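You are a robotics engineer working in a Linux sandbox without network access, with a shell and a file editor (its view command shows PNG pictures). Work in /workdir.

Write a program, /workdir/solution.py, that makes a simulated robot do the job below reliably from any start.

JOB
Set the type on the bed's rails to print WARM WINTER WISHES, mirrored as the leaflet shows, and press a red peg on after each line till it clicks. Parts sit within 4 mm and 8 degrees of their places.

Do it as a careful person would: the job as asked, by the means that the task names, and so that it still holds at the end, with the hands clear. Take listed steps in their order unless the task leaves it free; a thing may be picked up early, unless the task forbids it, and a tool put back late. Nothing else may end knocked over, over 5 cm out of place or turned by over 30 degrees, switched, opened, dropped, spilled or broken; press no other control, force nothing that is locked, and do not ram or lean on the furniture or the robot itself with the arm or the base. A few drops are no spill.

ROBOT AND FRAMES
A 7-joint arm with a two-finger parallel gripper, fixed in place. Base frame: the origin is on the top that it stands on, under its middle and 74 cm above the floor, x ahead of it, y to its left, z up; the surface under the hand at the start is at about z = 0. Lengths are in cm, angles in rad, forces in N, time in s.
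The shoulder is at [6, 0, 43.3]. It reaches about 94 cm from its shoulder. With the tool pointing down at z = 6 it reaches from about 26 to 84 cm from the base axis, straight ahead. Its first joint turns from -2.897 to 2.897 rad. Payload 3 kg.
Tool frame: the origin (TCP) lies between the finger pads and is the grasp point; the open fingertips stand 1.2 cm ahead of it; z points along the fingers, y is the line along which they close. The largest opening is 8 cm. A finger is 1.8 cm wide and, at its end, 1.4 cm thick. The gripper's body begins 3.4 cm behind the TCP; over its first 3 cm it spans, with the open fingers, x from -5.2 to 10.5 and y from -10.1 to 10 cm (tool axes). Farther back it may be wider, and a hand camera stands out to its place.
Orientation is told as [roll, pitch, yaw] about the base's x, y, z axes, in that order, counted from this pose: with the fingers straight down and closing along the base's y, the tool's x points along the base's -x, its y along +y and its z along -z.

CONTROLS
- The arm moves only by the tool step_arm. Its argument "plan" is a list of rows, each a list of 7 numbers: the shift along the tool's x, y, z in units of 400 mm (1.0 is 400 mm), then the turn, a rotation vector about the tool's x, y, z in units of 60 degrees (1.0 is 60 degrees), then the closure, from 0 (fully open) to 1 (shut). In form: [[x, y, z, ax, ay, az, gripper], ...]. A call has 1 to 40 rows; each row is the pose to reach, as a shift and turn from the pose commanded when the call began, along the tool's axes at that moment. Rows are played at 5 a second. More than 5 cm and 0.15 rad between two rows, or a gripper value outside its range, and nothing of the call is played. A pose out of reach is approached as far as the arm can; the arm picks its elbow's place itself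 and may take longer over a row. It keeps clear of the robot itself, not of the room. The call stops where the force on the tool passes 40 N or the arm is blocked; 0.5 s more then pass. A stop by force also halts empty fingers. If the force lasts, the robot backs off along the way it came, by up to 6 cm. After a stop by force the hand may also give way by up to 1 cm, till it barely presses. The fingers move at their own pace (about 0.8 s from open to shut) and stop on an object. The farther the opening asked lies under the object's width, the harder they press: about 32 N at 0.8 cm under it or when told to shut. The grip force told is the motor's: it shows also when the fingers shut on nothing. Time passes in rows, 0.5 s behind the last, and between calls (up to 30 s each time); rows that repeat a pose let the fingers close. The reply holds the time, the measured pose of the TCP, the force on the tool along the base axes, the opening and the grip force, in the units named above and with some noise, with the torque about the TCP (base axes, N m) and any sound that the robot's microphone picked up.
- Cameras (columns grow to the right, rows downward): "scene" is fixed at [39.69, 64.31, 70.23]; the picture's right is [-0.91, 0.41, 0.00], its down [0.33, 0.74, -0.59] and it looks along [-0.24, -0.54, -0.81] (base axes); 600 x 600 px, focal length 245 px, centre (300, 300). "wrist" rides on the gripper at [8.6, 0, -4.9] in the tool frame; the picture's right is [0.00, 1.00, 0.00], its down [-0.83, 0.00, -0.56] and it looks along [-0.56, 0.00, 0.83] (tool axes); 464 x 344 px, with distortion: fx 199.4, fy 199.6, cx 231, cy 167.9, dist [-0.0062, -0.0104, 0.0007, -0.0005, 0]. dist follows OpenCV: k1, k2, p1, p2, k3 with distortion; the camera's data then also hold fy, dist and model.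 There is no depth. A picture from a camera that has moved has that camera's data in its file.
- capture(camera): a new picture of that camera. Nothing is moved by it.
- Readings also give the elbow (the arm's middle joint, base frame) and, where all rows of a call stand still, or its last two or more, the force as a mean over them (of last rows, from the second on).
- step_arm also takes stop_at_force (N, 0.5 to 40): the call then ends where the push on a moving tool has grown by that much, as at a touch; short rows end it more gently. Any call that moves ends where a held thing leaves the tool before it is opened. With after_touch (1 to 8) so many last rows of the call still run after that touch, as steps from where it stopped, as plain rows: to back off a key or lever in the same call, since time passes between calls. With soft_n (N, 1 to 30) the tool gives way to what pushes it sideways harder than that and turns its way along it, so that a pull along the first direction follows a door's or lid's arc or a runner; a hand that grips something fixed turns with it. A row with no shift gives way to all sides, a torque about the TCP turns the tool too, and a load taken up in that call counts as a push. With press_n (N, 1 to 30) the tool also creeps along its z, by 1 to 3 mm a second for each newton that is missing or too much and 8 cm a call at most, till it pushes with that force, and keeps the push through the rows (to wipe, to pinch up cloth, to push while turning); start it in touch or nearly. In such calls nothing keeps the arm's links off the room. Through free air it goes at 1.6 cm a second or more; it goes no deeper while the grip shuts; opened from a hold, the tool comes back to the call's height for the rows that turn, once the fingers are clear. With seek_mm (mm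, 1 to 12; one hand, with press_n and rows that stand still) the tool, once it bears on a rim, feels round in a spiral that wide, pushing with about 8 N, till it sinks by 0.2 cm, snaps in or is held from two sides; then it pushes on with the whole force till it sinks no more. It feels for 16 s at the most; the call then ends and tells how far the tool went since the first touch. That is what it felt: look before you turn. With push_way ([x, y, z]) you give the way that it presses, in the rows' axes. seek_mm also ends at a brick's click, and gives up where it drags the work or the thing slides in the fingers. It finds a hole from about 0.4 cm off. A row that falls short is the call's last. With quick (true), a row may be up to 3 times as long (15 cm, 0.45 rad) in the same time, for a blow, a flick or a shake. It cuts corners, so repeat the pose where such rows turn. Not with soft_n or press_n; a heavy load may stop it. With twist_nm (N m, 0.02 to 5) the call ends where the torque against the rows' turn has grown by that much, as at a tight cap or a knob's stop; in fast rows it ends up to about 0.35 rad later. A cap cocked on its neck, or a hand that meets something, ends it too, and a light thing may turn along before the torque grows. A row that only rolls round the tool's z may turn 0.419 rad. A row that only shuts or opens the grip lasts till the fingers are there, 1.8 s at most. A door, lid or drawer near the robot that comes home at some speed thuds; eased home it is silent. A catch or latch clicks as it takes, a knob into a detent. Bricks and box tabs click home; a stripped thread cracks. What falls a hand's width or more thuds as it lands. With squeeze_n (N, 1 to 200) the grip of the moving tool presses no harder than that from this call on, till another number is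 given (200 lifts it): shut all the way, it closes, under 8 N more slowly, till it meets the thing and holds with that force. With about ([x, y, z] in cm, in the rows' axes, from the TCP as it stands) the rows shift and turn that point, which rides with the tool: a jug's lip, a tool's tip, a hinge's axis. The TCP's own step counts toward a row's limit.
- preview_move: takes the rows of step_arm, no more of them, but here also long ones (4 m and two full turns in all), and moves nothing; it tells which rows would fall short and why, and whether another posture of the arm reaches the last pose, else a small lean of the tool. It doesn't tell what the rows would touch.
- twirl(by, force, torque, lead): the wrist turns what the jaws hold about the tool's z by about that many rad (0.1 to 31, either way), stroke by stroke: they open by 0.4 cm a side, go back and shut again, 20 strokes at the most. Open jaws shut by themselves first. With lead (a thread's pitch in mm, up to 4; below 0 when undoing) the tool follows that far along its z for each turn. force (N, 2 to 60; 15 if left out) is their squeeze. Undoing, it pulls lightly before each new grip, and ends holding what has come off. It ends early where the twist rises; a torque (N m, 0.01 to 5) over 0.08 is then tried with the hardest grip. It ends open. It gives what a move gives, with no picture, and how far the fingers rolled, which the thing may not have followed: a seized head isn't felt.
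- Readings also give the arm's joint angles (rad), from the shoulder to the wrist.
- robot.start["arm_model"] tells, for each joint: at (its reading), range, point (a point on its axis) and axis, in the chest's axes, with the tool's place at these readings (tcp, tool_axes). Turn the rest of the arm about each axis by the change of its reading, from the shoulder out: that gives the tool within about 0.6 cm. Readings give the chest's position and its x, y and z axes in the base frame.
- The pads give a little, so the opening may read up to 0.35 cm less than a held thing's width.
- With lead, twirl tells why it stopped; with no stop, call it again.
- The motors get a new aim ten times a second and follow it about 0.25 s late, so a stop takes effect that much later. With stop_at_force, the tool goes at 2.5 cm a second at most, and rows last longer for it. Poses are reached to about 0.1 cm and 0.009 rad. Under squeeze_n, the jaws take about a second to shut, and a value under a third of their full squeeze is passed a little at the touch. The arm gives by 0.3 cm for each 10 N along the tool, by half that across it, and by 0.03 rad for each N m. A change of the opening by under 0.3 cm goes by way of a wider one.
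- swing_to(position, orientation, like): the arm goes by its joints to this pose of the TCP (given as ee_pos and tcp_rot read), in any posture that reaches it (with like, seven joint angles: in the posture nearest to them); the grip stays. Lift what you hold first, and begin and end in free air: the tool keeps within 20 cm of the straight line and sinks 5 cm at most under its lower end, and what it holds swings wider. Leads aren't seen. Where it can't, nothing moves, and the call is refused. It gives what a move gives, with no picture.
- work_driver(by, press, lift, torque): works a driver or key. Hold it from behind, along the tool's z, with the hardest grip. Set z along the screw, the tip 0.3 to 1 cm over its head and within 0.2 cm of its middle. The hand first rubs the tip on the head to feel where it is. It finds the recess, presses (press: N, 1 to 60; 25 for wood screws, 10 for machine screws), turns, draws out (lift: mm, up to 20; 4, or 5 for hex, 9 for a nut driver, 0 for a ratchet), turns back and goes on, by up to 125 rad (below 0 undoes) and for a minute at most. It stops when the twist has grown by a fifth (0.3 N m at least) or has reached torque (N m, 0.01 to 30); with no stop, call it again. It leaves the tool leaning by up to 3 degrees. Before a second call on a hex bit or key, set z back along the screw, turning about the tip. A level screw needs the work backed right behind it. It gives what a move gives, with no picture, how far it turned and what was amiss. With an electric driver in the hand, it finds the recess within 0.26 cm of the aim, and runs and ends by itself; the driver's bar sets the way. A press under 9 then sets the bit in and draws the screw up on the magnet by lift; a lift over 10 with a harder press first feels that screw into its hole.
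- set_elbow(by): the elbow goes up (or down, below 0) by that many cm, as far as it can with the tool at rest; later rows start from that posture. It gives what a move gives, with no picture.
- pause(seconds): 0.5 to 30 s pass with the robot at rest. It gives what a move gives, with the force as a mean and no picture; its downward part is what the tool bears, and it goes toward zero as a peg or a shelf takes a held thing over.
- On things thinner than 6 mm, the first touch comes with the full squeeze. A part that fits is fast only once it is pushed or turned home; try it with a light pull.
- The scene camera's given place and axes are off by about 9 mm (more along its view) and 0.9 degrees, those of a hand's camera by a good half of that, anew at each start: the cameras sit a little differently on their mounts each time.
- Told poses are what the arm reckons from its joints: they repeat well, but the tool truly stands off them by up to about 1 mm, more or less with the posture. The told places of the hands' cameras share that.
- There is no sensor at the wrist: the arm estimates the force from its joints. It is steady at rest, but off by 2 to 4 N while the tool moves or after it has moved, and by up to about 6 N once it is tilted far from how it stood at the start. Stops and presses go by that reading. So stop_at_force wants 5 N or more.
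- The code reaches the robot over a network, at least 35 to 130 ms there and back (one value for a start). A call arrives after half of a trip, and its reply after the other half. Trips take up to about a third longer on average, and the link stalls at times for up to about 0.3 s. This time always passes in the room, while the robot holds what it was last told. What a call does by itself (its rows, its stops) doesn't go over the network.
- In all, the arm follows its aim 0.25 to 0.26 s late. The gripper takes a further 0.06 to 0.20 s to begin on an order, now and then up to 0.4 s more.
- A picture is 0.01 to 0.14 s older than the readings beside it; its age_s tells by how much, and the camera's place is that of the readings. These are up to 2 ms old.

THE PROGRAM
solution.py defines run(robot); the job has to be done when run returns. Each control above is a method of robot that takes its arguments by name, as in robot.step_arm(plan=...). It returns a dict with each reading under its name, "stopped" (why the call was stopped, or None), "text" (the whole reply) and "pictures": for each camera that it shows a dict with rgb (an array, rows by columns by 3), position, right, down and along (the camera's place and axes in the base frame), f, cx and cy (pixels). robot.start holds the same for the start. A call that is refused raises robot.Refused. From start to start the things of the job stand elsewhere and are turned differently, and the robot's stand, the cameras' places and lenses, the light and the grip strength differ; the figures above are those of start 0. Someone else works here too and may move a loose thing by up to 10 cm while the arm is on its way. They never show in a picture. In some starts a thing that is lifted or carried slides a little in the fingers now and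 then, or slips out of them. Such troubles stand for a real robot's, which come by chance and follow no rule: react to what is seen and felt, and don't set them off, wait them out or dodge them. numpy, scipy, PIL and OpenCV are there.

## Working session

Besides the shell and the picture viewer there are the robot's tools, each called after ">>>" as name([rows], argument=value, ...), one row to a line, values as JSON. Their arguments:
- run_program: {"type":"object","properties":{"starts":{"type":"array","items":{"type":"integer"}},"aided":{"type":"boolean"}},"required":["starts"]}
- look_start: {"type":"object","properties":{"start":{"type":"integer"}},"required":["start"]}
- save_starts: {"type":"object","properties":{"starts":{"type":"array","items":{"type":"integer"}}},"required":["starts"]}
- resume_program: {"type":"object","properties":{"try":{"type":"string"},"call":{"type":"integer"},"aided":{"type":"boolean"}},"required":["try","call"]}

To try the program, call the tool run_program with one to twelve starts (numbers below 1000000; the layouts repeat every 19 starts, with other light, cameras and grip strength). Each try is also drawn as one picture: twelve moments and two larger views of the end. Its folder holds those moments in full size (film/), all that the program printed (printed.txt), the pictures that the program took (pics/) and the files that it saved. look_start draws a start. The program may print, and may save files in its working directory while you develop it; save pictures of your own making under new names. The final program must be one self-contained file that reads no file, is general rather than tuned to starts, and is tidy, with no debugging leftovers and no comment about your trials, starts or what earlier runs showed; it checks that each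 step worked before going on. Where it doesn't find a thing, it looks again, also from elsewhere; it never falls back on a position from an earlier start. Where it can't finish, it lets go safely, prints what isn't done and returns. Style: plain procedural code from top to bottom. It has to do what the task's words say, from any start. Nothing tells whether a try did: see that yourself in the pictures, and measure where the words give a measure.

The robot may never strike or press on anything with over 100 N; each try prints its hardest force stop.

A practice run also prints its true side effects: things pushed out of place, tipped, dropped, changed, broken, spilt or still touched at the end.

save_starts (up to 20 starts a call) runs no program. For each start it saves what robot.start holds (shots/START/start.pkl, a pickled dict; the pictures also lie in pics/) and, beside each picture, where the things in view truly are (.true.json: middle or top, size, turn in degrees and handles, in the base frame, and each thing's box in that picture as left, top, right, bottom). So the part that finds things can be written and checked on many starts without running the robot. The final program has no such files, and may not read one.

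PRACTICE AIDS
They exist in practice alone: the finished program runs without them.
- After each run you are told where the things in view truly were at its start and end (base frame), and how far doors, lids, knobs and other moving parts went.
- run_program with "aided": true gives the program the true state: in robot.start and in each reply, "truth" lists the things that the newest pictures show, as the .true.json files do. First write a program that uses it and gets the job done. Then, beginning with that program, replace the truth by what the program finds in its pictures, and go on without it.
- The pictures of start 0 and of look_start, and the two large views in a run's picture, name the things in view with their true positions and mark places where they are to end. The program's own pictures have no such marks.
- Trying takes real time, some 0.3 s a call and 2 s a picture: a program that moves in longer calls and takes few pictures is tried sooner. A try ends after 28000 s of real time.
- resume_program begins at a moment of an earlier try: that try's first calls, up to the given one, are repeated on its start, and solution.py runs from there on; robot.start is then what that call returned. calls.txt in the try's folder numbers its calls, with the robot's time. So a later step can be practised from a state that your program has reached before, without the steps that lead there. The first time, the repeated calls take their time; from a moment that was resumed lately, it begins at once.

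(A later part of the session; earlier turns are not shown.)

View /workdir/a.png

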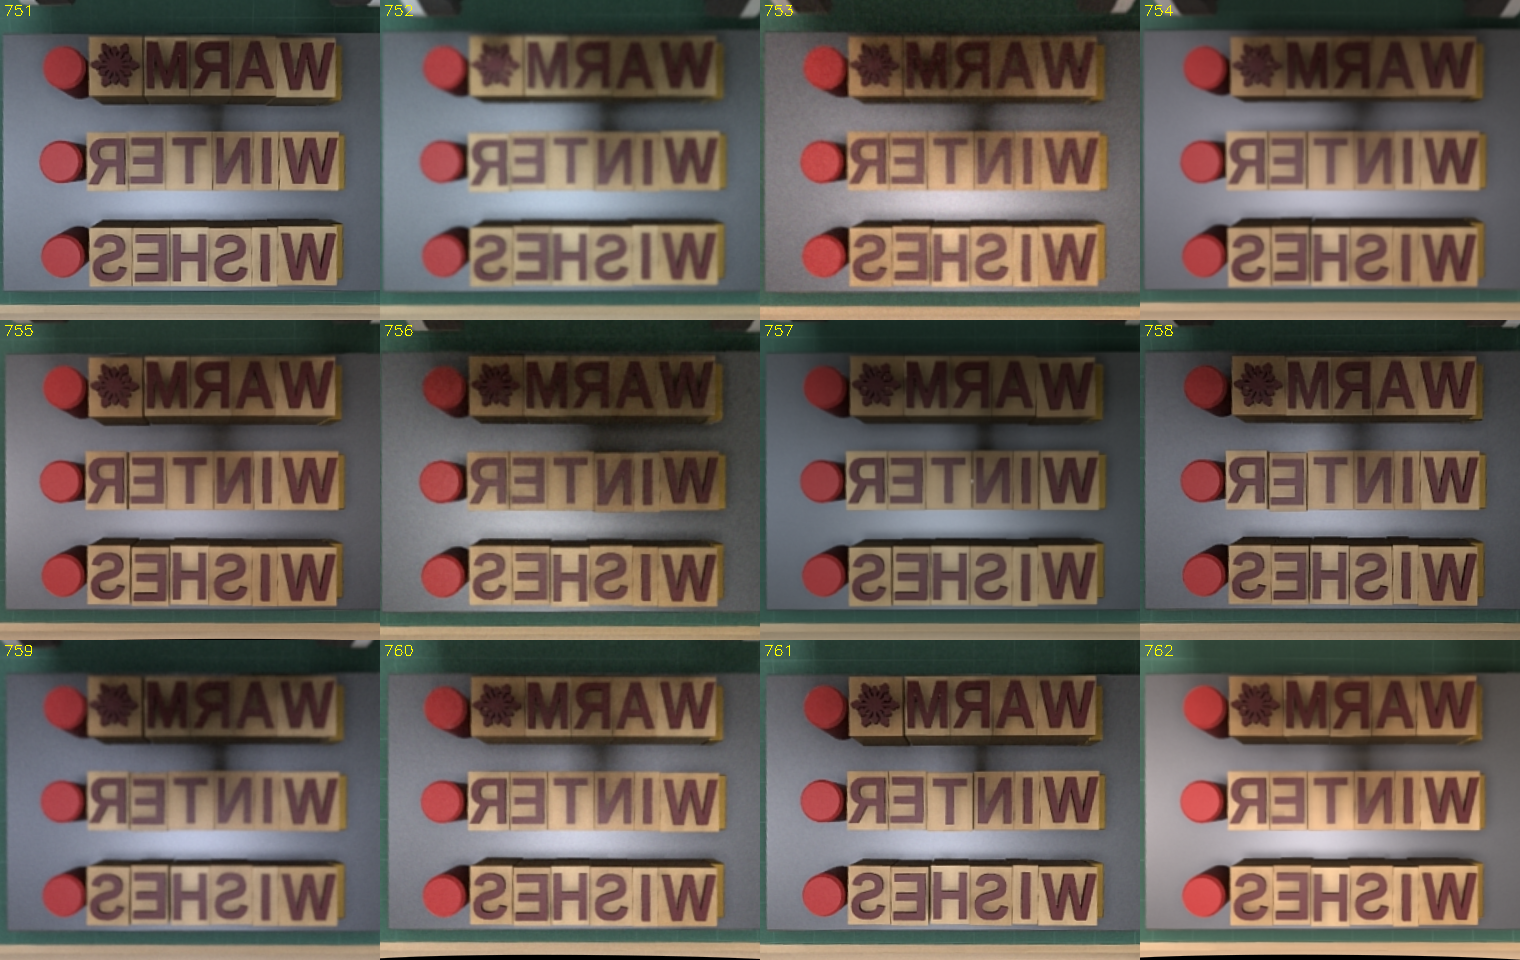

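>>> run_program(starts=[763,764,765,766,767,768,769,770,771,772,773,774])

```text
start 763: the program ran to its end; ended at 803 s after 516 calls; force stops 0; side effects: none; picture: runs/047_start763/film.png
truly, at the start (base frame, cm): letter w block middle [13.0, 57.3, 1.2], turned 180.0 degrees; letter a block middle [10.5, 50.1, 1.2], turned 83.0 degrees; letter r block middle [40.1, 65.1, 2.1], turned -162.0 degrees; letter m block middle [23.3, 13.0, 2.1], turned -115.0 degrees; snowflake block middle [45.1, 15.4, 1.4], turned -158.0 degrees; letter w block middle [40.3, 39.2, 2.1], turned 94.0 degrees; letter i block middle [44.2, 9.3, 1.7], turned 72.0 degrees; letter n block middle [36.1, 44.4, 2.1], turned 11.0 degrees; letter t block middle [24.9, 74.0, 1.6], turned 179.0 degrees; letter e block middle [33.3, 5.0, 2.1], turned 106.0 degrees; letter r block middle [18.9, 61.1, 2.1], turned -77.0 degrees; letter w block middle [41.6, 21.3, 2.1], turned 144.0 degrees; letter i block middle [38.1, 75.6, 1.2], turned -99.0 degrees; letter s block middle [9.4, 28.3, 1.2], turned 85.0 degrees; letter h block middle [26.4, -0.1, 1.2], turned -39.0 degrees; letter e block middle [29.3, 75.6, 1.2], turned 177.0 degrees
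truly, at the end (base frame, cm): letter w block middle [29.3, 33.1, 3.2], turned -90.0 degrees; letter a block middle [29.3, 35.8, 3.2], turned -90.0 degrees; letter r block middle [24.5, 43.1, 3.2], turned -90.0 degrees; letter m block middle [29.3, 40.1, 3.2], turned -90.0 degrees; snowflake block middle [29.3, 42.9, 3.2], turned -90.0 degrees; letter w block middle [19.7, 33.0, 3.2], turned -90.0 degrees; letter i block middle [24.5, 35.1, 3.2], turned -90.0 degrees; letter n block middle [24.5, 36.8, 3.2], turned 90.0 degrees; letter t block middle [24.5, 39.0, 3.2], turned -90.0 degrees; letter e block middle [24.5, 41.1, 3.2], turned -90.0 degrees; letter r block middle [29.3, 37.9, 3.2], turned -90.0 degrees; letter w block middle [24.5, 33.0, 3.2], turned -90.0 degrees; letter i block middle [19.6, 35.2, 3.2], turned 90.0 degrees; letter s block middle [19.7, 43.1, 3.2], turned -90.0 degrees; letter h block middle [19.7, 39.1, 3.2], turned -90.0 degrees; letter e block middle [19.7, 41.0, 3.2], turned -90.0 degrees

start 764: the program ran to its end; ended at 762 s after 495 calls; force stops 0; side effects: none; picture: runs/047_start764/film.png
truly, at the start (base frame, cm): letter w block middle [47.6, 34.3, 1.2], turned -179.0 degrees; letter a block middle [63.0, 27.9, 2.1], turned -25.0 degrees; letter r block middle [68.2, 45.0, 1.2], turned -145.0 degrees; letter m block middle [26.2, -22.2, 1.6], turned 129.0 degrees; snowflake block middle [36.3, -17.7, 2.1], turned 161.0 degrees; letter w block middle [27.8, 20.1, 1.2], turned -157.0 degrees; letter i block middle [26.2, -11.5, 2.1], turned 108.0 degrees; letter n block middle [63.4, 14.6, 2.1], turned 134.0 degrees; letter t block middle [71.7, 22.6, 2.1], turned -19.0 degrees; letter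 e block middle [47.3, -8.6, 2.1], turned 63.0 degrees; letter r block middle [40.7, 27.7, 1.2], turned 59.0 degrees; letter w block middle [44.0, -16.4, 2.1], turned 98.0 degrees; letter i block middle [25.3, 10.4, 1.2], turned 141.0 degrees; letter s block middle [33.9, 15.2, 1.2], turned -58.0 degrees; letter h block middle [27.7, -5.4, 2.1], turned -7.0 degrees; letter e block middle [75.8, 13.5, 1.7], turned -115.0 degrees
truly, at the end (base frame, cm): letter w block middle [44.2, 2.7, 3.2], turned -135.0 degrees; letter a block middle [46.0, 4.5, 3.2], turned -135.0 degrees; letter r block middle [47.9, 13.2, 3.2], turned -135.0 degrees; letter m block middle [49.1, 7.6, 3.2], turned -135.0 degrees; snowflake block middle [51.1, 9.6, 3.2], turned -135.0 degrees; letter w block middle [40.6, 5.9, 3.2], turned -135.0 degrees; letter i block middle [42.2, 7.5, 3.2], turned -135.0 degrees; letter n block middle [43.4, 8.7, 3.2], turned 45.0 degrees; letter t block middle [44.9, 10.2, 3.2], turned -135.0 degrees; letter e block middle [46.4, 11.8, 3.2], turned -135.0 degrees; letter r block middle [47.5, 6.1, 3.2], turned -135.0 degrees; letter w block middle [37.2, 9.5, 3.2], turned -135.0 degrees; letter i block middle [38.8, 11.0, 3.2], turned 45.0 degrees; letter s block middle [40.0, 12.2, 3.2], turned -135.0 degrees; letter h block middle [41.5, 13.7, 3.2], turned -135.0 degrees; letter e block middle [42.9, 15.1, 3.2], turned -135.0 degrees

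start 765: the program ran to its end; ended at 845 s after 532 calls; force stops 0; side effects: none; picture: runs/047_start765/film.png
truly, at the start (base frame, cm): letter w block middle [66.5, 14.8, 2.1], turned 130.0 degrees; letter a block middle [45.2, 28.7, 1.1], turned 130.0 degrees; letter r block middle [35.1, 19.7, 1.2], turned -39.0 degrees; letter m block middle [32.0, -12.4, 2.1], turned 161.0 degrees; snowflake block middle [29.9, -36.3, 1.2], turned -38.0 degrees; letter w block middle [15.6, -18.1, 1.7], turned 120.0 degrees; letter i block middle [17.9, -22.5, 0.7], turned 35.0 degrees; letter n block middle [62.2, 23.3, 2.1], turned 26.0 degrees; letter t block middle [28.6, 23.4, 1.2], turned -80.0 degrees; letter e block middle [29.9, -17.6, 2.1], turned -29.0 degrees; letter r block middle [63.1, 7.0, 2.1], turned 4.0 degrees; letter w block middle [28.6, -26.0, 2.1], turned -83.0 degrees; letter i block middle [59.9, 40.4, 1.2], turned -112.0 degrees; letter s block middle [21.1, -15.7, 2.1], turned -26.0 degrees; letter h block middle [45.1, -3.8, 2.1], turned -56.0 degrees; letter e block middle [54.9, -5.2, 2.1], turned -79.0 degrees
truly, at the end (base frame, cm): letter w block middle [40.6, -0.9, 3.2], turned -135.0 degrees; letter a block middle [42.5, 1.0, 3.2], turned -135.0 degrees; letter r block middle [44.0, 2.5, 3.2], turned -135.0 degrees; letter m block middle [45.6, 4.1, 3.2], turned -135.0 degrees; snowflake block middle [47.3, 5.9, 3.2], turned 45.0 degrees; letter w block middle [33.8, 5.9, 3.2], turned -135.0 degrees; letter i block middle [35.3, 7.4, 3.2], turned -135.0 degrees; letter n block middle [39.8, 5.1, 3.2], turned 45.0 degrees; letter t block middle [41.4, 6.7, 3.2], turned -135.0 degrees; letter e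 block middle [42.9, 8.2, 3.2], turned -135.0 degrees; letter r block middle [44.5, 9.8, 3.2], turned -135.0 degrees; letter w block middle [37.1, 2.4, 3.2], turned -135.0 degrees; letter i block middle [38.7, 3.9, 3.2], turned -135.0 degrees; letter s block middle [36.5, 8.7, 3.2], turned -135.0 degrees; letter h block middle [38.0, 10.1, 3.2], turned -135.0 degrees; letter e block middle [39.4, 11.6, 3.2], turned -135.0 degrees

start 766: the program ran to its end; ended at 896 s after 574 calls; force stops 0; side effects: none; picture: runs/047_start766/film.png
truly, at the start (base frame, cm): letter w block middle [21.8, 72.1, 1.2], turned -43.0 degrees; letter a block middle [45.8, 49.0, 1.1], turned -125.0 degrees; letter r block middle [24.1, 60.4, 2.1], turned -44.0 degrees; letter m block middle [39.4, -6.4, 1.8], turned 30.0 degrees; snowflake block middle [25.8, 12.0, 2.1], turned -85.0 degrees; letter w block middle [35.1, 41.0, 2.1], turned -178.0 degrees; letter i block middle [34.0, -5.3, 2.1], turned 85.0 degrees; letter n block middle [34.7, 58.8, 2.1], turned -37.0 degrees; letter t block middle [35.7, 35.5, 2.1], turned 39.0 degrees; letter e block middle [40.1, 16.7, 2.1], turned 63.0 degrees; letter r block middle [11.0, 39.1, 1.2], turned -138.0 degrees; letter w block middle [42.0, 10.8, 2.1], turned -51.0 degrees; letter i block middle [25.4, 65.9, 1.2], turned 95.0 degrees; letter s block middle [40.0, 2.3, 2.1], turned 104.0 degrees; letter h block middle [21.3, 7.1, 2.1], turned 79.0 degrees; letter e block middle [39.1, 22.8, 2.1], turned -178.0 degrees
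truly, at the end (base frame, cm): letter w block middle [19.7, 23.0, 3.2], turned -90.0 degrees; letter a block middle [29.3, 25.8, 3.2], turned -90.0 degrees; letter r block middle [24.5, 33.2, 3.2], turned -90.0 degrees; letter m block middle [29.3, 30.2, 3.2], turned -90.0 degrees; snowflake block middle [29.3, 32.7, 3.2], turned -90.0 degrees; letter w block middle [29.3, 23.1, 3.2], turned -90.0 degrees; letter i block middle [19.7, 25.2, 3.2], turned 90.0 degrees; letter n block middle [24.5, 26.9, 3.2], turned 90.0 degrees; letter t block middle [24.5, 29.1, 3.2], turned -90.0 degrees; letter e block middle [19.6, 31.0, 3.2], turned -90.0 degrees; letter r block middle [29.3, 28.0, 3.2], turned -90.0 degrees; letter w block middle [24.5, 23.0, 3.2], turned -90.0 degrees; letter i block middle [24.5, 25.2, 3.2], turned -90.0 degrees; letter s block middle [19.7, 26.9, 3.2], turned -90.0 degrees; letter h block middle [19.6, 29.0, 3.2], turned -90.0 degrees; letter e block middle [24.5, 31.2, 3.2], turned -90.0 degrees

start 767: the program ran to its end; ended at 824 s after 541 calls; force stops 0; side effects: none; picture: runs/047_start767/film.png
truly, at the start (base frame, cm): letter w block middle [1.6, 58.3, 1.2], turned 158.0 degrees; letter a block middle [42.2, 57.7, 2.1], turned -179.0 degrees; letter r block middle [16.1, 57.0, 2.1], turned 101.0 degrees; letter m block middle [43.7, 27.8, 1.8], turned 38.0 degrees; snowflake block middle [27.1, 3.1, 1.7], turned 162.0 degrees; letter w block middle [43.9, 35.8, 1.8], turned 14.0 degrees; letter i block middle [32.3, 23.8, 2.1], turned 92.0 degrees; letter n block middle [27.6, 68.5, 2.1], turned 148.0 degrees; letter t block middle [33.2, 58.9, 2.1], turned 0.0 degrees; letter e block middle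 [40.8, 7.5, 2.1], turned 106.0 degrees; letter r block middle [39.4, 76.5, 1.2], turned -82.0 degrees; letter w block middle [37.7, 16.5, 2.1], turned -25.0 degrees; letter i block middle [24.8, 52.8, 2.1], turned 112.0 degrees; letter s block middle [44.2, 13.8, 1.7], turned -132.0 degrees; letter h block middle [7.6, 34.6, 1.2], turned -24.0 degrees; letter e block middle [38.2, 47.9, 2.1], turned -10.0 degrees
truly, at the end (base frame, cm): letter w block middle [24.5, 32.9, 3.2], turned -90.0 degrees; letter a block middle [29.3, 35.7, 3.2], turned -90.0 degrees; letter r block middle [29.3, 37.9, 3.2], turned -90.0 degrees; letter m block middle [29.3, 40.1, 3.2], turned -90.0 degrees; snowflake block middle [29.3, 42.8, 3.2], turned -90.0 degrees; letter w block middle [19.7, 33.0, 3.2], turned -90.0 degrees; letter i block middle [19.7, 35.2, 3.2], turned -90.0 degrees; letter n block middle [24.5, 36.8, 3.2], turned 90.0 degrees; letter t block middle [24.5, 39.0, 3.2], turned -90.0 degrees; letter e block middle [19.7, 40.9, 3.2], turned -90.0 degrees; letter r block middle [24.5, 43.2, 3.2], turned -90.0 degrees; letter w block middle [29.3, 33.1, 3.2], turned -90.0 degrees; letter i block middle [24.5, 35.1, 3.2], turned 90.0 degrees; letter s block middle [19.6, 43.0, 3.2], turned -90.0 degrees; letter h block middle [19.7, 39.0, 3.2], turned -90.0 degrees; letter e block middle [24.5, 41.1, 3.2], turned -90.0 degrees
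A part slipped out of the fingers; looking for it.
A part slipped out of the fingers; looking for it.

start 768: the program ran to its end; ended at 852 s after 578 calls; force stops 0; side effects: none; picture: runs/047_start768/film.png
truly, at the start (base frame, cm): letter w block middle [28.2, 71.5, 2.1], turned 151.0 degrees; letter a block middle [24.7, 65.4, 2.1], turned -11.0 degrees; letter r block middle [39.5, 76.0, 2.1], turned -54.0 degrees; letter m block middle [43.5, 21.6, 1.8], turned 81.0 degrees; snowflake block middle [36.9, 7.6, 1.6], turned 24.0 degrees; letter w block middle [41.7, 12.1, 2.1], turned 171.0 degrees; letter i block middle [27.6, 23.5, 2.1], turned 124.0 degrees; letter n block middle [17.2, 81.1, 1.2], turned -177.0 degrees; letter t block middle [13.0, 73.1, 1.2], turned 52.0 degrees; letter e block middle [37.6, 18.1, 2.1], turned 62.0 degrees; letter r block middle [45.6, 57.6, 1.1], turned -4.0 degrees; letter w block middle [41.5, 44.7, 2.1], turned -6.0 degrees; letter i block middle [42.6, 66.6, 2.1], turned -66.0 degrees; letter s block middle [27.5, 14.2, 2.1], turned -107.0 degrees; letter h block middle [18.9, 58.6, 2.1], turned -88.0 degrees; letter e block middle [1.6, 47.3, 1.2], turned -13.0 degrees
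truly, at the end (base frame, cm): letter w block middle [19.7, 38.1, 3.2], turned -90.0 degrees; letter a block middle [29.3, 40.8, 3.2], turned -90.0 degrees; letter r block middle [29.3, 43.0, 3.2], turned -90.0 degrees; letter m block middle [29.3, 45.2, 3.2], turned -90.0 degrees; snowflake block middle [29.3, 47.8, 3.2], turned 90.0 degrees; letter w block middle [29.3, 38.2, 3.2], turned -90.0 degrees; letter i block middle [24.5, 40.1, 3.2], turned 90.0 degrees; letter n block middle [24.5, 41.8, 3.2], turned -90.0 degrees; letter t block middle [24.5, 44.0, 3.2], turned -90.0 degrees; letter e block middle [24.5, 46.2, 3.2], turned -90.0 degrees; letter r block middle [24.5, 48.2, 3.2], turned -90.0 degrees; letter w block middle [24.5, 38.0, 3.2], turned -90.0 degrees; letter i block middle [19.7, 40.2, 3.2], turned 90.0 degrees; letter s block middle [19.6, 48.1, 3.2], turned -90.0 degrees; letter h block middle [19.7, 44.1, 3.2], turned -90.0 degrees; letter e block middle [19.7, 46.1, 3.2], turned -90.0 degrees

start 769: the program ran to its end; ended at 716 s after 467 calls; force stops 0; side effects: none; picture: runs/047_start769/film.png
truly, at the start (base frame, cm): letter w block middle [50.2, 44.8, 1.2], turned 15.0 degrees; letter a block middle [70.5, 15.8, 2.1], turned -61.0 degrees; letter r block middle [66.9, 26.6, 2.1], turned -15.0 degrees; letter m block middle [21.5, -13.9, 2.1], turned 40.0 degrees; snowflake block middle [63.9, 8.3, 2.1], turned -139.0 degrees; letter w block middle [39.8, -19.5, 2.1], turned -84.0 degrees; letter i block middle [31.2, -8.7, 2.1], turned 154.0 degrees; letter n block middle [64.7, 43.5, 1.2], turned -96.0 degrees; letter t block middle [61.5, 39.2, 2.1], turned -135.0 degrees; letter e block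 middle [24.3, -18.8, 1.8], turned 114.0 degrees; letter r block middle [74.3, 22.8, 2.1], turned 34.0 degrees; letter w block middle [47.4, -10.2, 2.1], turned 4.0 degrees; letter i block middle [71.6, 27.5, 2.1], turned 39.0 degrees; letter s block middle [49.0, -2.9, 2.1], turned 157.0 degrees; letter h block middle [39.5, -10.8, 2.1], turned 105.0 degrees; letter e block middle [65.3, 32.8, 2.1], turned -93.0 degrees
truly, at the end (base frame, cm): letter w block middle [40.6, 5.9, 3.2], turned -135.0 degrees; letter a block middle [46.0, 4.5, 3.2], turned -135.0 degrees; letter r block middle [47.5, 6.1, 3.2], turned -135.0 degrees; letter m block middle [49.1, 7.7, 3.2], turned -135.0 degrees; snowflake block middle [51.0, 9.5, 3.2], turned -135.0 degrees; letter w block middle [37.3, 9.5, 3.2], turned -135.0 degrees; letter i block middle [38.8, 11.0, 3.2], turned -135.0 degrees; letter n block middle [43.4, 8.7, 3.2], turned -135.0 degrees; letter t block middle [44.9, 10.3, 3.2], turned -135.0 degrees; letter e block middle [42.9, 15.1, 3.2], turned -135.0 degrees; letter r block middle [47.9, 13.2, 3.2], turned -135.0 degrees; letter w block middle [44.2, 2.7, 3.2], turned -135.0 degrees; letter i block middle [42.2, 7.5, 3.2], turned -135.0 degrees; letter s block middle [40.0, 12.2, 3.2], turned -135.0 degrees; letter h block middle [41.5, 13.6, 3.2], turned -135.0 degrees; letter e block middle [46.4, 11.8, 3.2], turned -135.0 degrees

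start 770: the program ran to its end; ended at 838 s after 545 calls; force stops 0; side effects: none; picture: runs/047_start770/film.png
truly, at the start (base frame, cm): letter w block middle [40.7, 37.7, 1.2], turned 98.0 degrees; letter a block middle [63.9, 35.1, 2.1], turned 52.0 degrees; letter r block middle [58.5, 38.7, 2.1], turned 78.0 degrees; letter m block middle [43.3, -6.7, 2.1], turned 138.0 degrees; snowflake block middle [46.1, -2.6, 2.1], turned 172.0 degrees; letter w block middle [25.8, 0.5, 2.1], turned -53.0 degrees; letter i block middle [27.4, -15.5, 1.7], turned 154.0 degrees; letter n block middle [54.2, 33.5, 2.1], turned -73.0 degrees; letter t block middle [67.8, 24.7, 2.1], turned -31.0 degrees; letter e block middle [36.3, 0.8, 2.1], turned 79.0 degrees; letter r block middle [59.7, 48.7, 1.1], turned 134.0 degrees; letter w block middle [64.1, 11.1, 2.1], turned -149.0 degrees; letter i block middle [75.8, 31.2, 2.1], turned -8.0 degrees; letter s block middle [57.7, 1.3, 1.1], turned -57.0 degrees; letter h block middle [24.7, -7.0, 2.1], turned -88.0 degrees; letter e block middle [77.2, 24.8, 2.1], turned -91.0 degrees
truly, at the end (base frame, cm): letter w block middle [44.2, 9.7, 3.2], turned -135.0 degrees; letter a block middle [46.0, 11.6, 3.2], turned -135.0 degrees; letter r block middle [47.6, 13.1, 3.2], turned -135.0 degrees; letter m block middle [49.1, 14.7, 3.2], turned -135.0 degrees; snowflake block middle [51.0, 16.6, 3.2], turned 45.0 degrees; letter w block middle [40.7, 13.0, 3.2], turned -135.0 degrees; letter i block middle [38.8, 18.0, 3.2], turned -135.0 degrees; letter n block middle [43.3, 15.7, 3.2], turned 45.0 degrees; letter t block middle [44.9, 17.3, 3.2], turned -135.0 degrees; letter e block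 middle [46.5, 18.8, 3.2], turned -135.0 degrees; letter r block middle [47.9, 20.3, 3.2], turned -135.0 degrees; letter w block middle [37.3, 16.5, 3.2], turned -135.0 degrees; letter i block middle [42.1, 14.6, 3.2], turned -135.0 degrees; letter s block middle [44.4, 23.5, 3.2], turned -135.0 degrees; letter h block middle [41.5, 20.7, 3.2], turned -135.0 degrees; letter e block middle [42.9, 22.1, 3.2], turned -135.0 degrees

start 771: the program ran to its end; ended at 763 s after 494 calls; force stops 0; side effects: none; picture: runs/047_start771/film.png
truly, at the start (base frame, cm): letter w block middle [25.0, 67.6, 2.1], turned 178.0 degrees; letter a block middle [35.6, 43.2, 2.1], turned -9.0 degrees; letter r block middle [12.7, 69.0, 1.1], turned -17.0 degrees; letter m block middle [37.2, 10.0, 2.1], turned -1.0 degrees; snowflake block middle [7.1, 33.9, 1.2], turned -33.0 degrees; letter w block middle [37.8, 2.3, 1.6], turned -119.0 degrees; letter i block middle [27.4, 1.2, 1.2], turned -28.0 degrees; letter n block middle [26.9, 61.5, 2.1], turned 108.0 degrees; letter t block middle [38.7, 54.6, 2.1], turned 120.0 degrees; letter e block middle [41.2, 18.0, 2.1], turned 40.0 degrees; letter r block middle [19.3, 72.4, 2.1], turned 96.0 degrees; letter w block middle [33.0, 1.7, 1.2], turned 177.0 degrees; letter i block middle [29.9, 68.9, 2.1], turned -172.0 degrees; letter s block middle [25.4, 9.5, 2.1], turned 96.0 degrees; letter h block middle [35.6, 34.7, 2.1], turned -37.0 degrees; letter e block middle [26.8, 75.8, 1.2], turned -25.0 degrees
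truly, at the end (base frame, cm): letter w block middle [29.3, 33.2, 3.2], turned -90.0 degrees; letter a block middle [29.3, 35.8, 3.2], turned -90.0 degrees; letter r block middle [24.5, 43.2, 3.2], turned -90.0 degrees; letter m block middle [29.3, 40.2, 3.2], turned -90.0 degrees; snowflake block middle [29.3, 42.7, 3.2], turned -90.0 degrees; letter w block middle [19.7, 33.0, 3.2], turned -90.0 degrees; letter i block middle [19.7, 35.2, 3.2], turned 90.0 degrees; letter n block middle [24.5, 36.8, 3.2], turned -90.0 degrees; letter t block middle [24.5, 39.0, 3.2], turned -90.0 degrees; letter e block middle [24.5, 41.2, 3.2], turned -90.0 degrees; letter r block middle [29.3, 38.0, 3.2], turned -90.0 degrees; letter w block middle [24.5, 33.0, 3.2], turned -90.0 degrees; letter i block middle [24.5, 35.1, 3.2], turned 90.0 degrees; letter s block middle [19.7, 43.1, 3.2], turned -90.0 degrees; letter h block middle [19.7, 39.0, 3.2], turned -90.0 degrees; letter e block middle [19.7, 41.0, 3.2], turned -90.0 degrees

start 772: the program ran to its end; ended at 786 s after 512 calls; force stops 0; side effects: none; picture: runs/047_start772/film.png
truly, at the start (base frame, cm): letter w block middle [21.1, 67.7, 2.1], turned 132.0 degrees; letter a block middle [5.7, 46.5, 1.2], turned -175.0 degrees; letter r block middle [36.8, 55.3, 2.1], turned -81.0 degrees; letter m block middle [41.4, 38.5, 2.1], turned -51.0 degrees; snowflake block middle [38.3, 17.1, 2.1], turned 173.0 degrees; letter w block middle [32.1, 25.0, 2.1], turned -97.0 degrees; letter i block middle [13.5, 38.7, 1.6], turned -86.0 degrees; letter n block middle [16.3, 80.4, 1.0], turned 33.0 degrees; letter t block middle [25.2, 73.8, 2.1], turned 140.0 degrees; letter e block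 middle [23.1, 16.5, 2.1], turned -69.0 degrees; letter r block middle [42.8, 52.0, 2.1], turned -18.0 degrees; letter w block middle [32.0, 6.1, 1.2], turned -157.0 degrees; letter i block middle [5.9, 60.3, 1.2], turned 32.0 degrees; letter s block middle [43.9, 26.4, 1.8], turned 123.0 degrees; letter h block middle [36.2, 34.4, 2.1], turned -156.0 degrees; letter e block middle [41.0, 67.3, 2.1], turned 54.0 degrees
truly, at the end (base frame, cm): letter w block middle [29.3, 38.1, 3.2], turned -90.0 degrees; letter a block middle [29.3, 40.8, 3.2], turned -90.0 degrees; letter r block middle [29.3, 42.9, 3.2], turned -90.0 degrees; letter m block middle [29.3, 45.2, 3.2], turned -90.0 degrees; snowflake block middle [29.3, 47.7, 3.2], turned -90.0 degrees; letter w block middle [24.5, 37.9, 3.2], turned -90.0 degrees; letter i block middle [19.7, 40.2, 3.2], turned -90.0 degrees; letter n block middle [24.5, 41.8, 3.2], turned 90.0 degrees; letter t block middle [24.5, 44.0, 3.2], turned -90.0 degrees; letter e block middle [19.7, 45.9, 3.2], turned -89.0 degrees; letter r block middle [24.5, 48.1, 3.2], turned -90.0 degrees; letter w block middle [19.7, 38.0, 3.2], turned -90.0 degrees; letter i block middle [24.5, 40.1, 3.2], turned -90.0 degrees; letter s block middle [19.7, 48.0, 3.2], turned -89.0 degrees; letter h block middle [19.7, 44.0, 3.2], turned -90.0 degrees; letter e block middle [24.5, 46.1, 3.2], turned -90.0 degrees

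start 773: the program ran to its end; ended at 923 s after 584 calls; force stops 0; side effects: none; picture: runs/047_start773/film.png
truly, at the start (base frame, cm): letter w block middle [12.9, 74.1, 1.2], turned 117.0 degrees; letter a block middle [46.6, 47.6, 1.1], turned 20.0 degrees; letter r block middle [30.6, 75.3, 2.1], turned -35.0 degrees; letter m block middle [37.5, 17.2, 2.1], turned 74.0 degrees; snowflake block middle [37.8, 9.6, 2.1], turned -165.0 degrees; letter w block middle [37.4, 47.2, 2.1], turned 47.0 degrees; letter i block middle [32.9, 3.0, 1.2], turned 159.0 degrees; letter n block middle [39.5, 59.9, 2.1], turned -91.0 degrees; letter t block middle [8.1, 34.9, 1.2], turned 113.0 degrees; letter e block middle [22.5, 13.7, 2.1], turned 94.0 degrees; letter r block middle [8.1, 47.4, 1.2], turned -176.0 degrees; letter w block middle [22.0, 5.6, 1.2], turned 155.0 degrees; letter i block middle [44.2, 56.5, 1.2], turned -164.0 degrees; letter s block middle [23.1, 22.1, 2.1], turned 102.0 degrees; letter h block middle [29.9, 9.8, 2.1], turned 65.0 degrees; letter e block middle [12.6, 60.1, 1.2], turned 74.0 degrees
truly, at the end (base frame, cm): letter w block middle [24.5, 38.0, 3.2], turned -90.0 degrees; letter a block middle [29.3, 40.8, 3.2], turned -90.0 degrees; letter r block middle [24.5, 48.4, 3.2], turned -90.0 degrees; letter m block middle [29.3, 45.2, 3.2], turned -90.0 degrees; snowflake block middle [29.3, 47.8, 3.2], turned 90.0 degrees; letter w block middle [29.3, 38.1, 3.2], turned -90.0 degrees; letter i block middle [24.5, 40.1, 3.2], turned -90.0 degrees; letter n block middle [24.5, 41.8, 3.2], turned 90.0 degrees; letter t block middle [24.5, 44.0, 3.2], turned -90.0 degrees; letter e block middle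 [19.7, 46.0, 3.2], turned -90.0 degrees; letter r block middle [29.3, 42.9, 3.2], turned -90.0 degrees; letter w block middle [19.7, 38.0, 3.2], turned -90.0 degrees; letter i block middle [19.7, 40.2, 3.2], turned 90.0 degrees; letter s block middle [19.7, 41.9, 3.2], turned -90.0 degrees; letter h block middle [19.7, 44.0, 3.2], turned -90.0 degrees; letter e block middle [24.5, 46.4, 3.2], turned -89.0 degrees

start 774: the program ran to its end; ended at 852 s after 539 calls; force stops 0; side effects: none; picture: runs/047_start774/film.png
truly, at the start (base frame, cm): letter w block middle [33.2, 58.1, 2.1], turned 124.0 degrees; letter a block middle [16.6, 73.0, 1.2], turned 100.0 degrees; letter r block middle [22.1, 55.3, 2.1], turned 74.0 degrees; letter m block middle [45.5, 29.3, 1.2], turned 2.0 degrees; snowflake block middle [41.1, 12.1, 2.1], turned -132.0 degrees; letter w block middle [38.0, 32.6, 2.1], turned 2.0 degrees; letter i block middle [6.1, 32.4, 1.2], turned 134.0 degrees; letter n block middle [42.6, 46.0, 2.1], turned -44.0 degrees; letter t block middle [41.0, 56.9, 2.1], turned -106.0 degrees; letter e block middle [28.3, 6.3, 2.1], turned 41.0 degrees; letter r block middle [5.6, 39.2, 1.2], turned -178.0 degrees; letter w block middle [6.6, 25.4, 1.2], turned 158.0 degrees; letter i block middle [10.6, 36.4, 1.2], turned -173.0 degrees; letter s block middle [35.2, 7.4, 2.1], turned -175.0 degrees; letter h block middle [22.0, 11.5, 2.1], turned -122.0 degrees; letter e block middle [8.5, 44.8, 1.2], turned -51.0 degrees
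truly, at the end (base frame, cm): letter w block middle [29.3, 28.1, 3.2], turned -90.0 degrees; letter a block middle [29.3, 30.8, 3.2], turned -90.0 degrees; letter r block middle [29.3, 32.9, 3.2], turned -90.0 degrees; letter m block middle [29.3, 35.2, 3.2], turned -90.0 degrees; snowflake block middle [29.3, 37.7, 3.2], turned 90.0 degrees; letter w block middle [24.5, 28.0, 3.2], turned -90.0 degrees; letter i block middle [24.5, 30.1, 3.2], turned 90.0 degrees; letter n block middle [24.5, 31.8, 3.2], turned 90.0 degrees; letter t block middle [24.5, 34.0, 3.2], turned -90.0 degrees; letter e block middle [19.7, 36.1, 3.2], turned -89.0 degrees; letter r block middle [24.5, 38.2, 3.2], turned -90.0 degrees; letter w block middle [19.6, 28.0, 3.2], turned -90.0 degrees; letter i block middle [19.7, 30.2, 3.2], turned 90.0 degrees; letter s block middle [19.7, 31.9, 3.2], turned -90.0 degrees; letter h block middle [19.6, 34.0, 3.2], turned -90.0 degrees; letter e block middle [24.5, 36.2, 3.2], turned -90.0 degrees
```

```bash
cd /workdir && export OMP_NUM_THREADS=1 OPENBLAS_NUM_THREADS=1 && python3 fin2.py 047; cat runs/04[67]_start*/printed.txt | sort | uniq -c; grep -l slipped runs/04[67]_start*/printed.txt | wc -l; cmp solution.py runs/047_start774/solution.py && cmp solution.py runs/046_start751/solution.py && echo same
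```

```text
763 leaflet moved [0.6 0.3] o [ 0.07 -0.03 -0.01] o [ 0.09 -0.03 -0.  ] o [ 0.06 -0.03 -0.  ] S [-0.04 -0.01  0.  ] S [ 0.   -0.04 -0.  ]
764 leaflet moved [0.7 0.3] o [-0.01 -0.04 -0.01] o [-0.01 -0.04 -0.01] o [ 0.07 -0.05 -0.  ] S [-0.06 -0.06 -0.  ] S [ 0.04 -0.   -0.01]
765 leaflet moved [0.6 0.4] o [ 0.03  0.03 -0.  ] o [ 0.02  0.02 -0.01] o [ 0.02 -0.02 -0.01] S [ 0.02 -0.02 -0.  ] S [-0.01 -0.05 -0.01]
766 leaflet moved [0.5 0.3] o [ 0.05  0.01 -0.  ] o [ 0.05  0.02 -0.01] o [ 0.06 -0.   -0.  ] S [0.01 0.05 0.  ] S [ 0.03 -0.   -0.  ]
767 leaflet moved [0.6 0.3] o [ 0.07 -0.02 -0.  ] o [ 0.08 -0.04 -0.  ] o [ 0.07 -0.04 -0.  ] S [0.05 0.02 0.  ] S [ 0.16 -0.08  0.  ]
768 leaflet moved [0.6 0.3] o [ 0.04 -0.04 -0.01] o [ 0.05 -0.05 -0.01] o [ 0.04 -0.05 -0.  ] S [ 0.   -0.03 -0.  ] S [ 0.03 -0.04 -0.  ]
769 leaflet moved [0.7 0.2] o [ 0.05  0.   -0.  ] o [ 0.06 -0.02 -0.  ] o [ 0.06  0.01 -0.01] S [ 0.02 -0.03 -0.  ] S [ 0.03 -0.04 -0.  ]
770 leaflet moved [0.6 0.3] o [ 0.04  0.02 -0.  ] o [ 0.05  0.01 -0.  ] o [ 0.04  0.02 -0.01] S [ 0.03 -0.02  0.  ] S [ 0.16  0.04 -0.  ]
771 leaflet moved [0.6 0.3] o [ 0.04  0.01 -0.01] o [ 0.05 -0.01 -0.  ] o [ 0.04  0.02 -0.  ] S [-0.01 -0.05 -0.  ] S [ 0.08 -0.02 -0.  ]
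772 leaflet moved [0.7 0.4] o [ 0.04 -0.   -0.  ] o [ 0.01 -0.05 -0.01] o [ 0.02 -0.04 -0.01] S [ 0.    0.01 -0.  ] S [ 0.09 -0.01 -0.  ]
773 leaflet moved [0.4 0.4] o [ 0.02  0.03 -0.01] o [ 0.01 -0.04 -0.01] o [ 0.13 -0.02 -0.  ] S [-0.05  0.01 -0.  ] S [-0.01  0.01 -0.01]
774 leaflet moved [-0.4  0.3] o [ 0.08  0.   -0.  ] o [ 0.1  -0.02 -0.  ] o [ 0.09 -0.02 -0.  ] S [0.03 0.04 0.  ] S [0.01 0.03 0.  ]
     19 A part slipped out of the fingers; looking for it.
7
same
```

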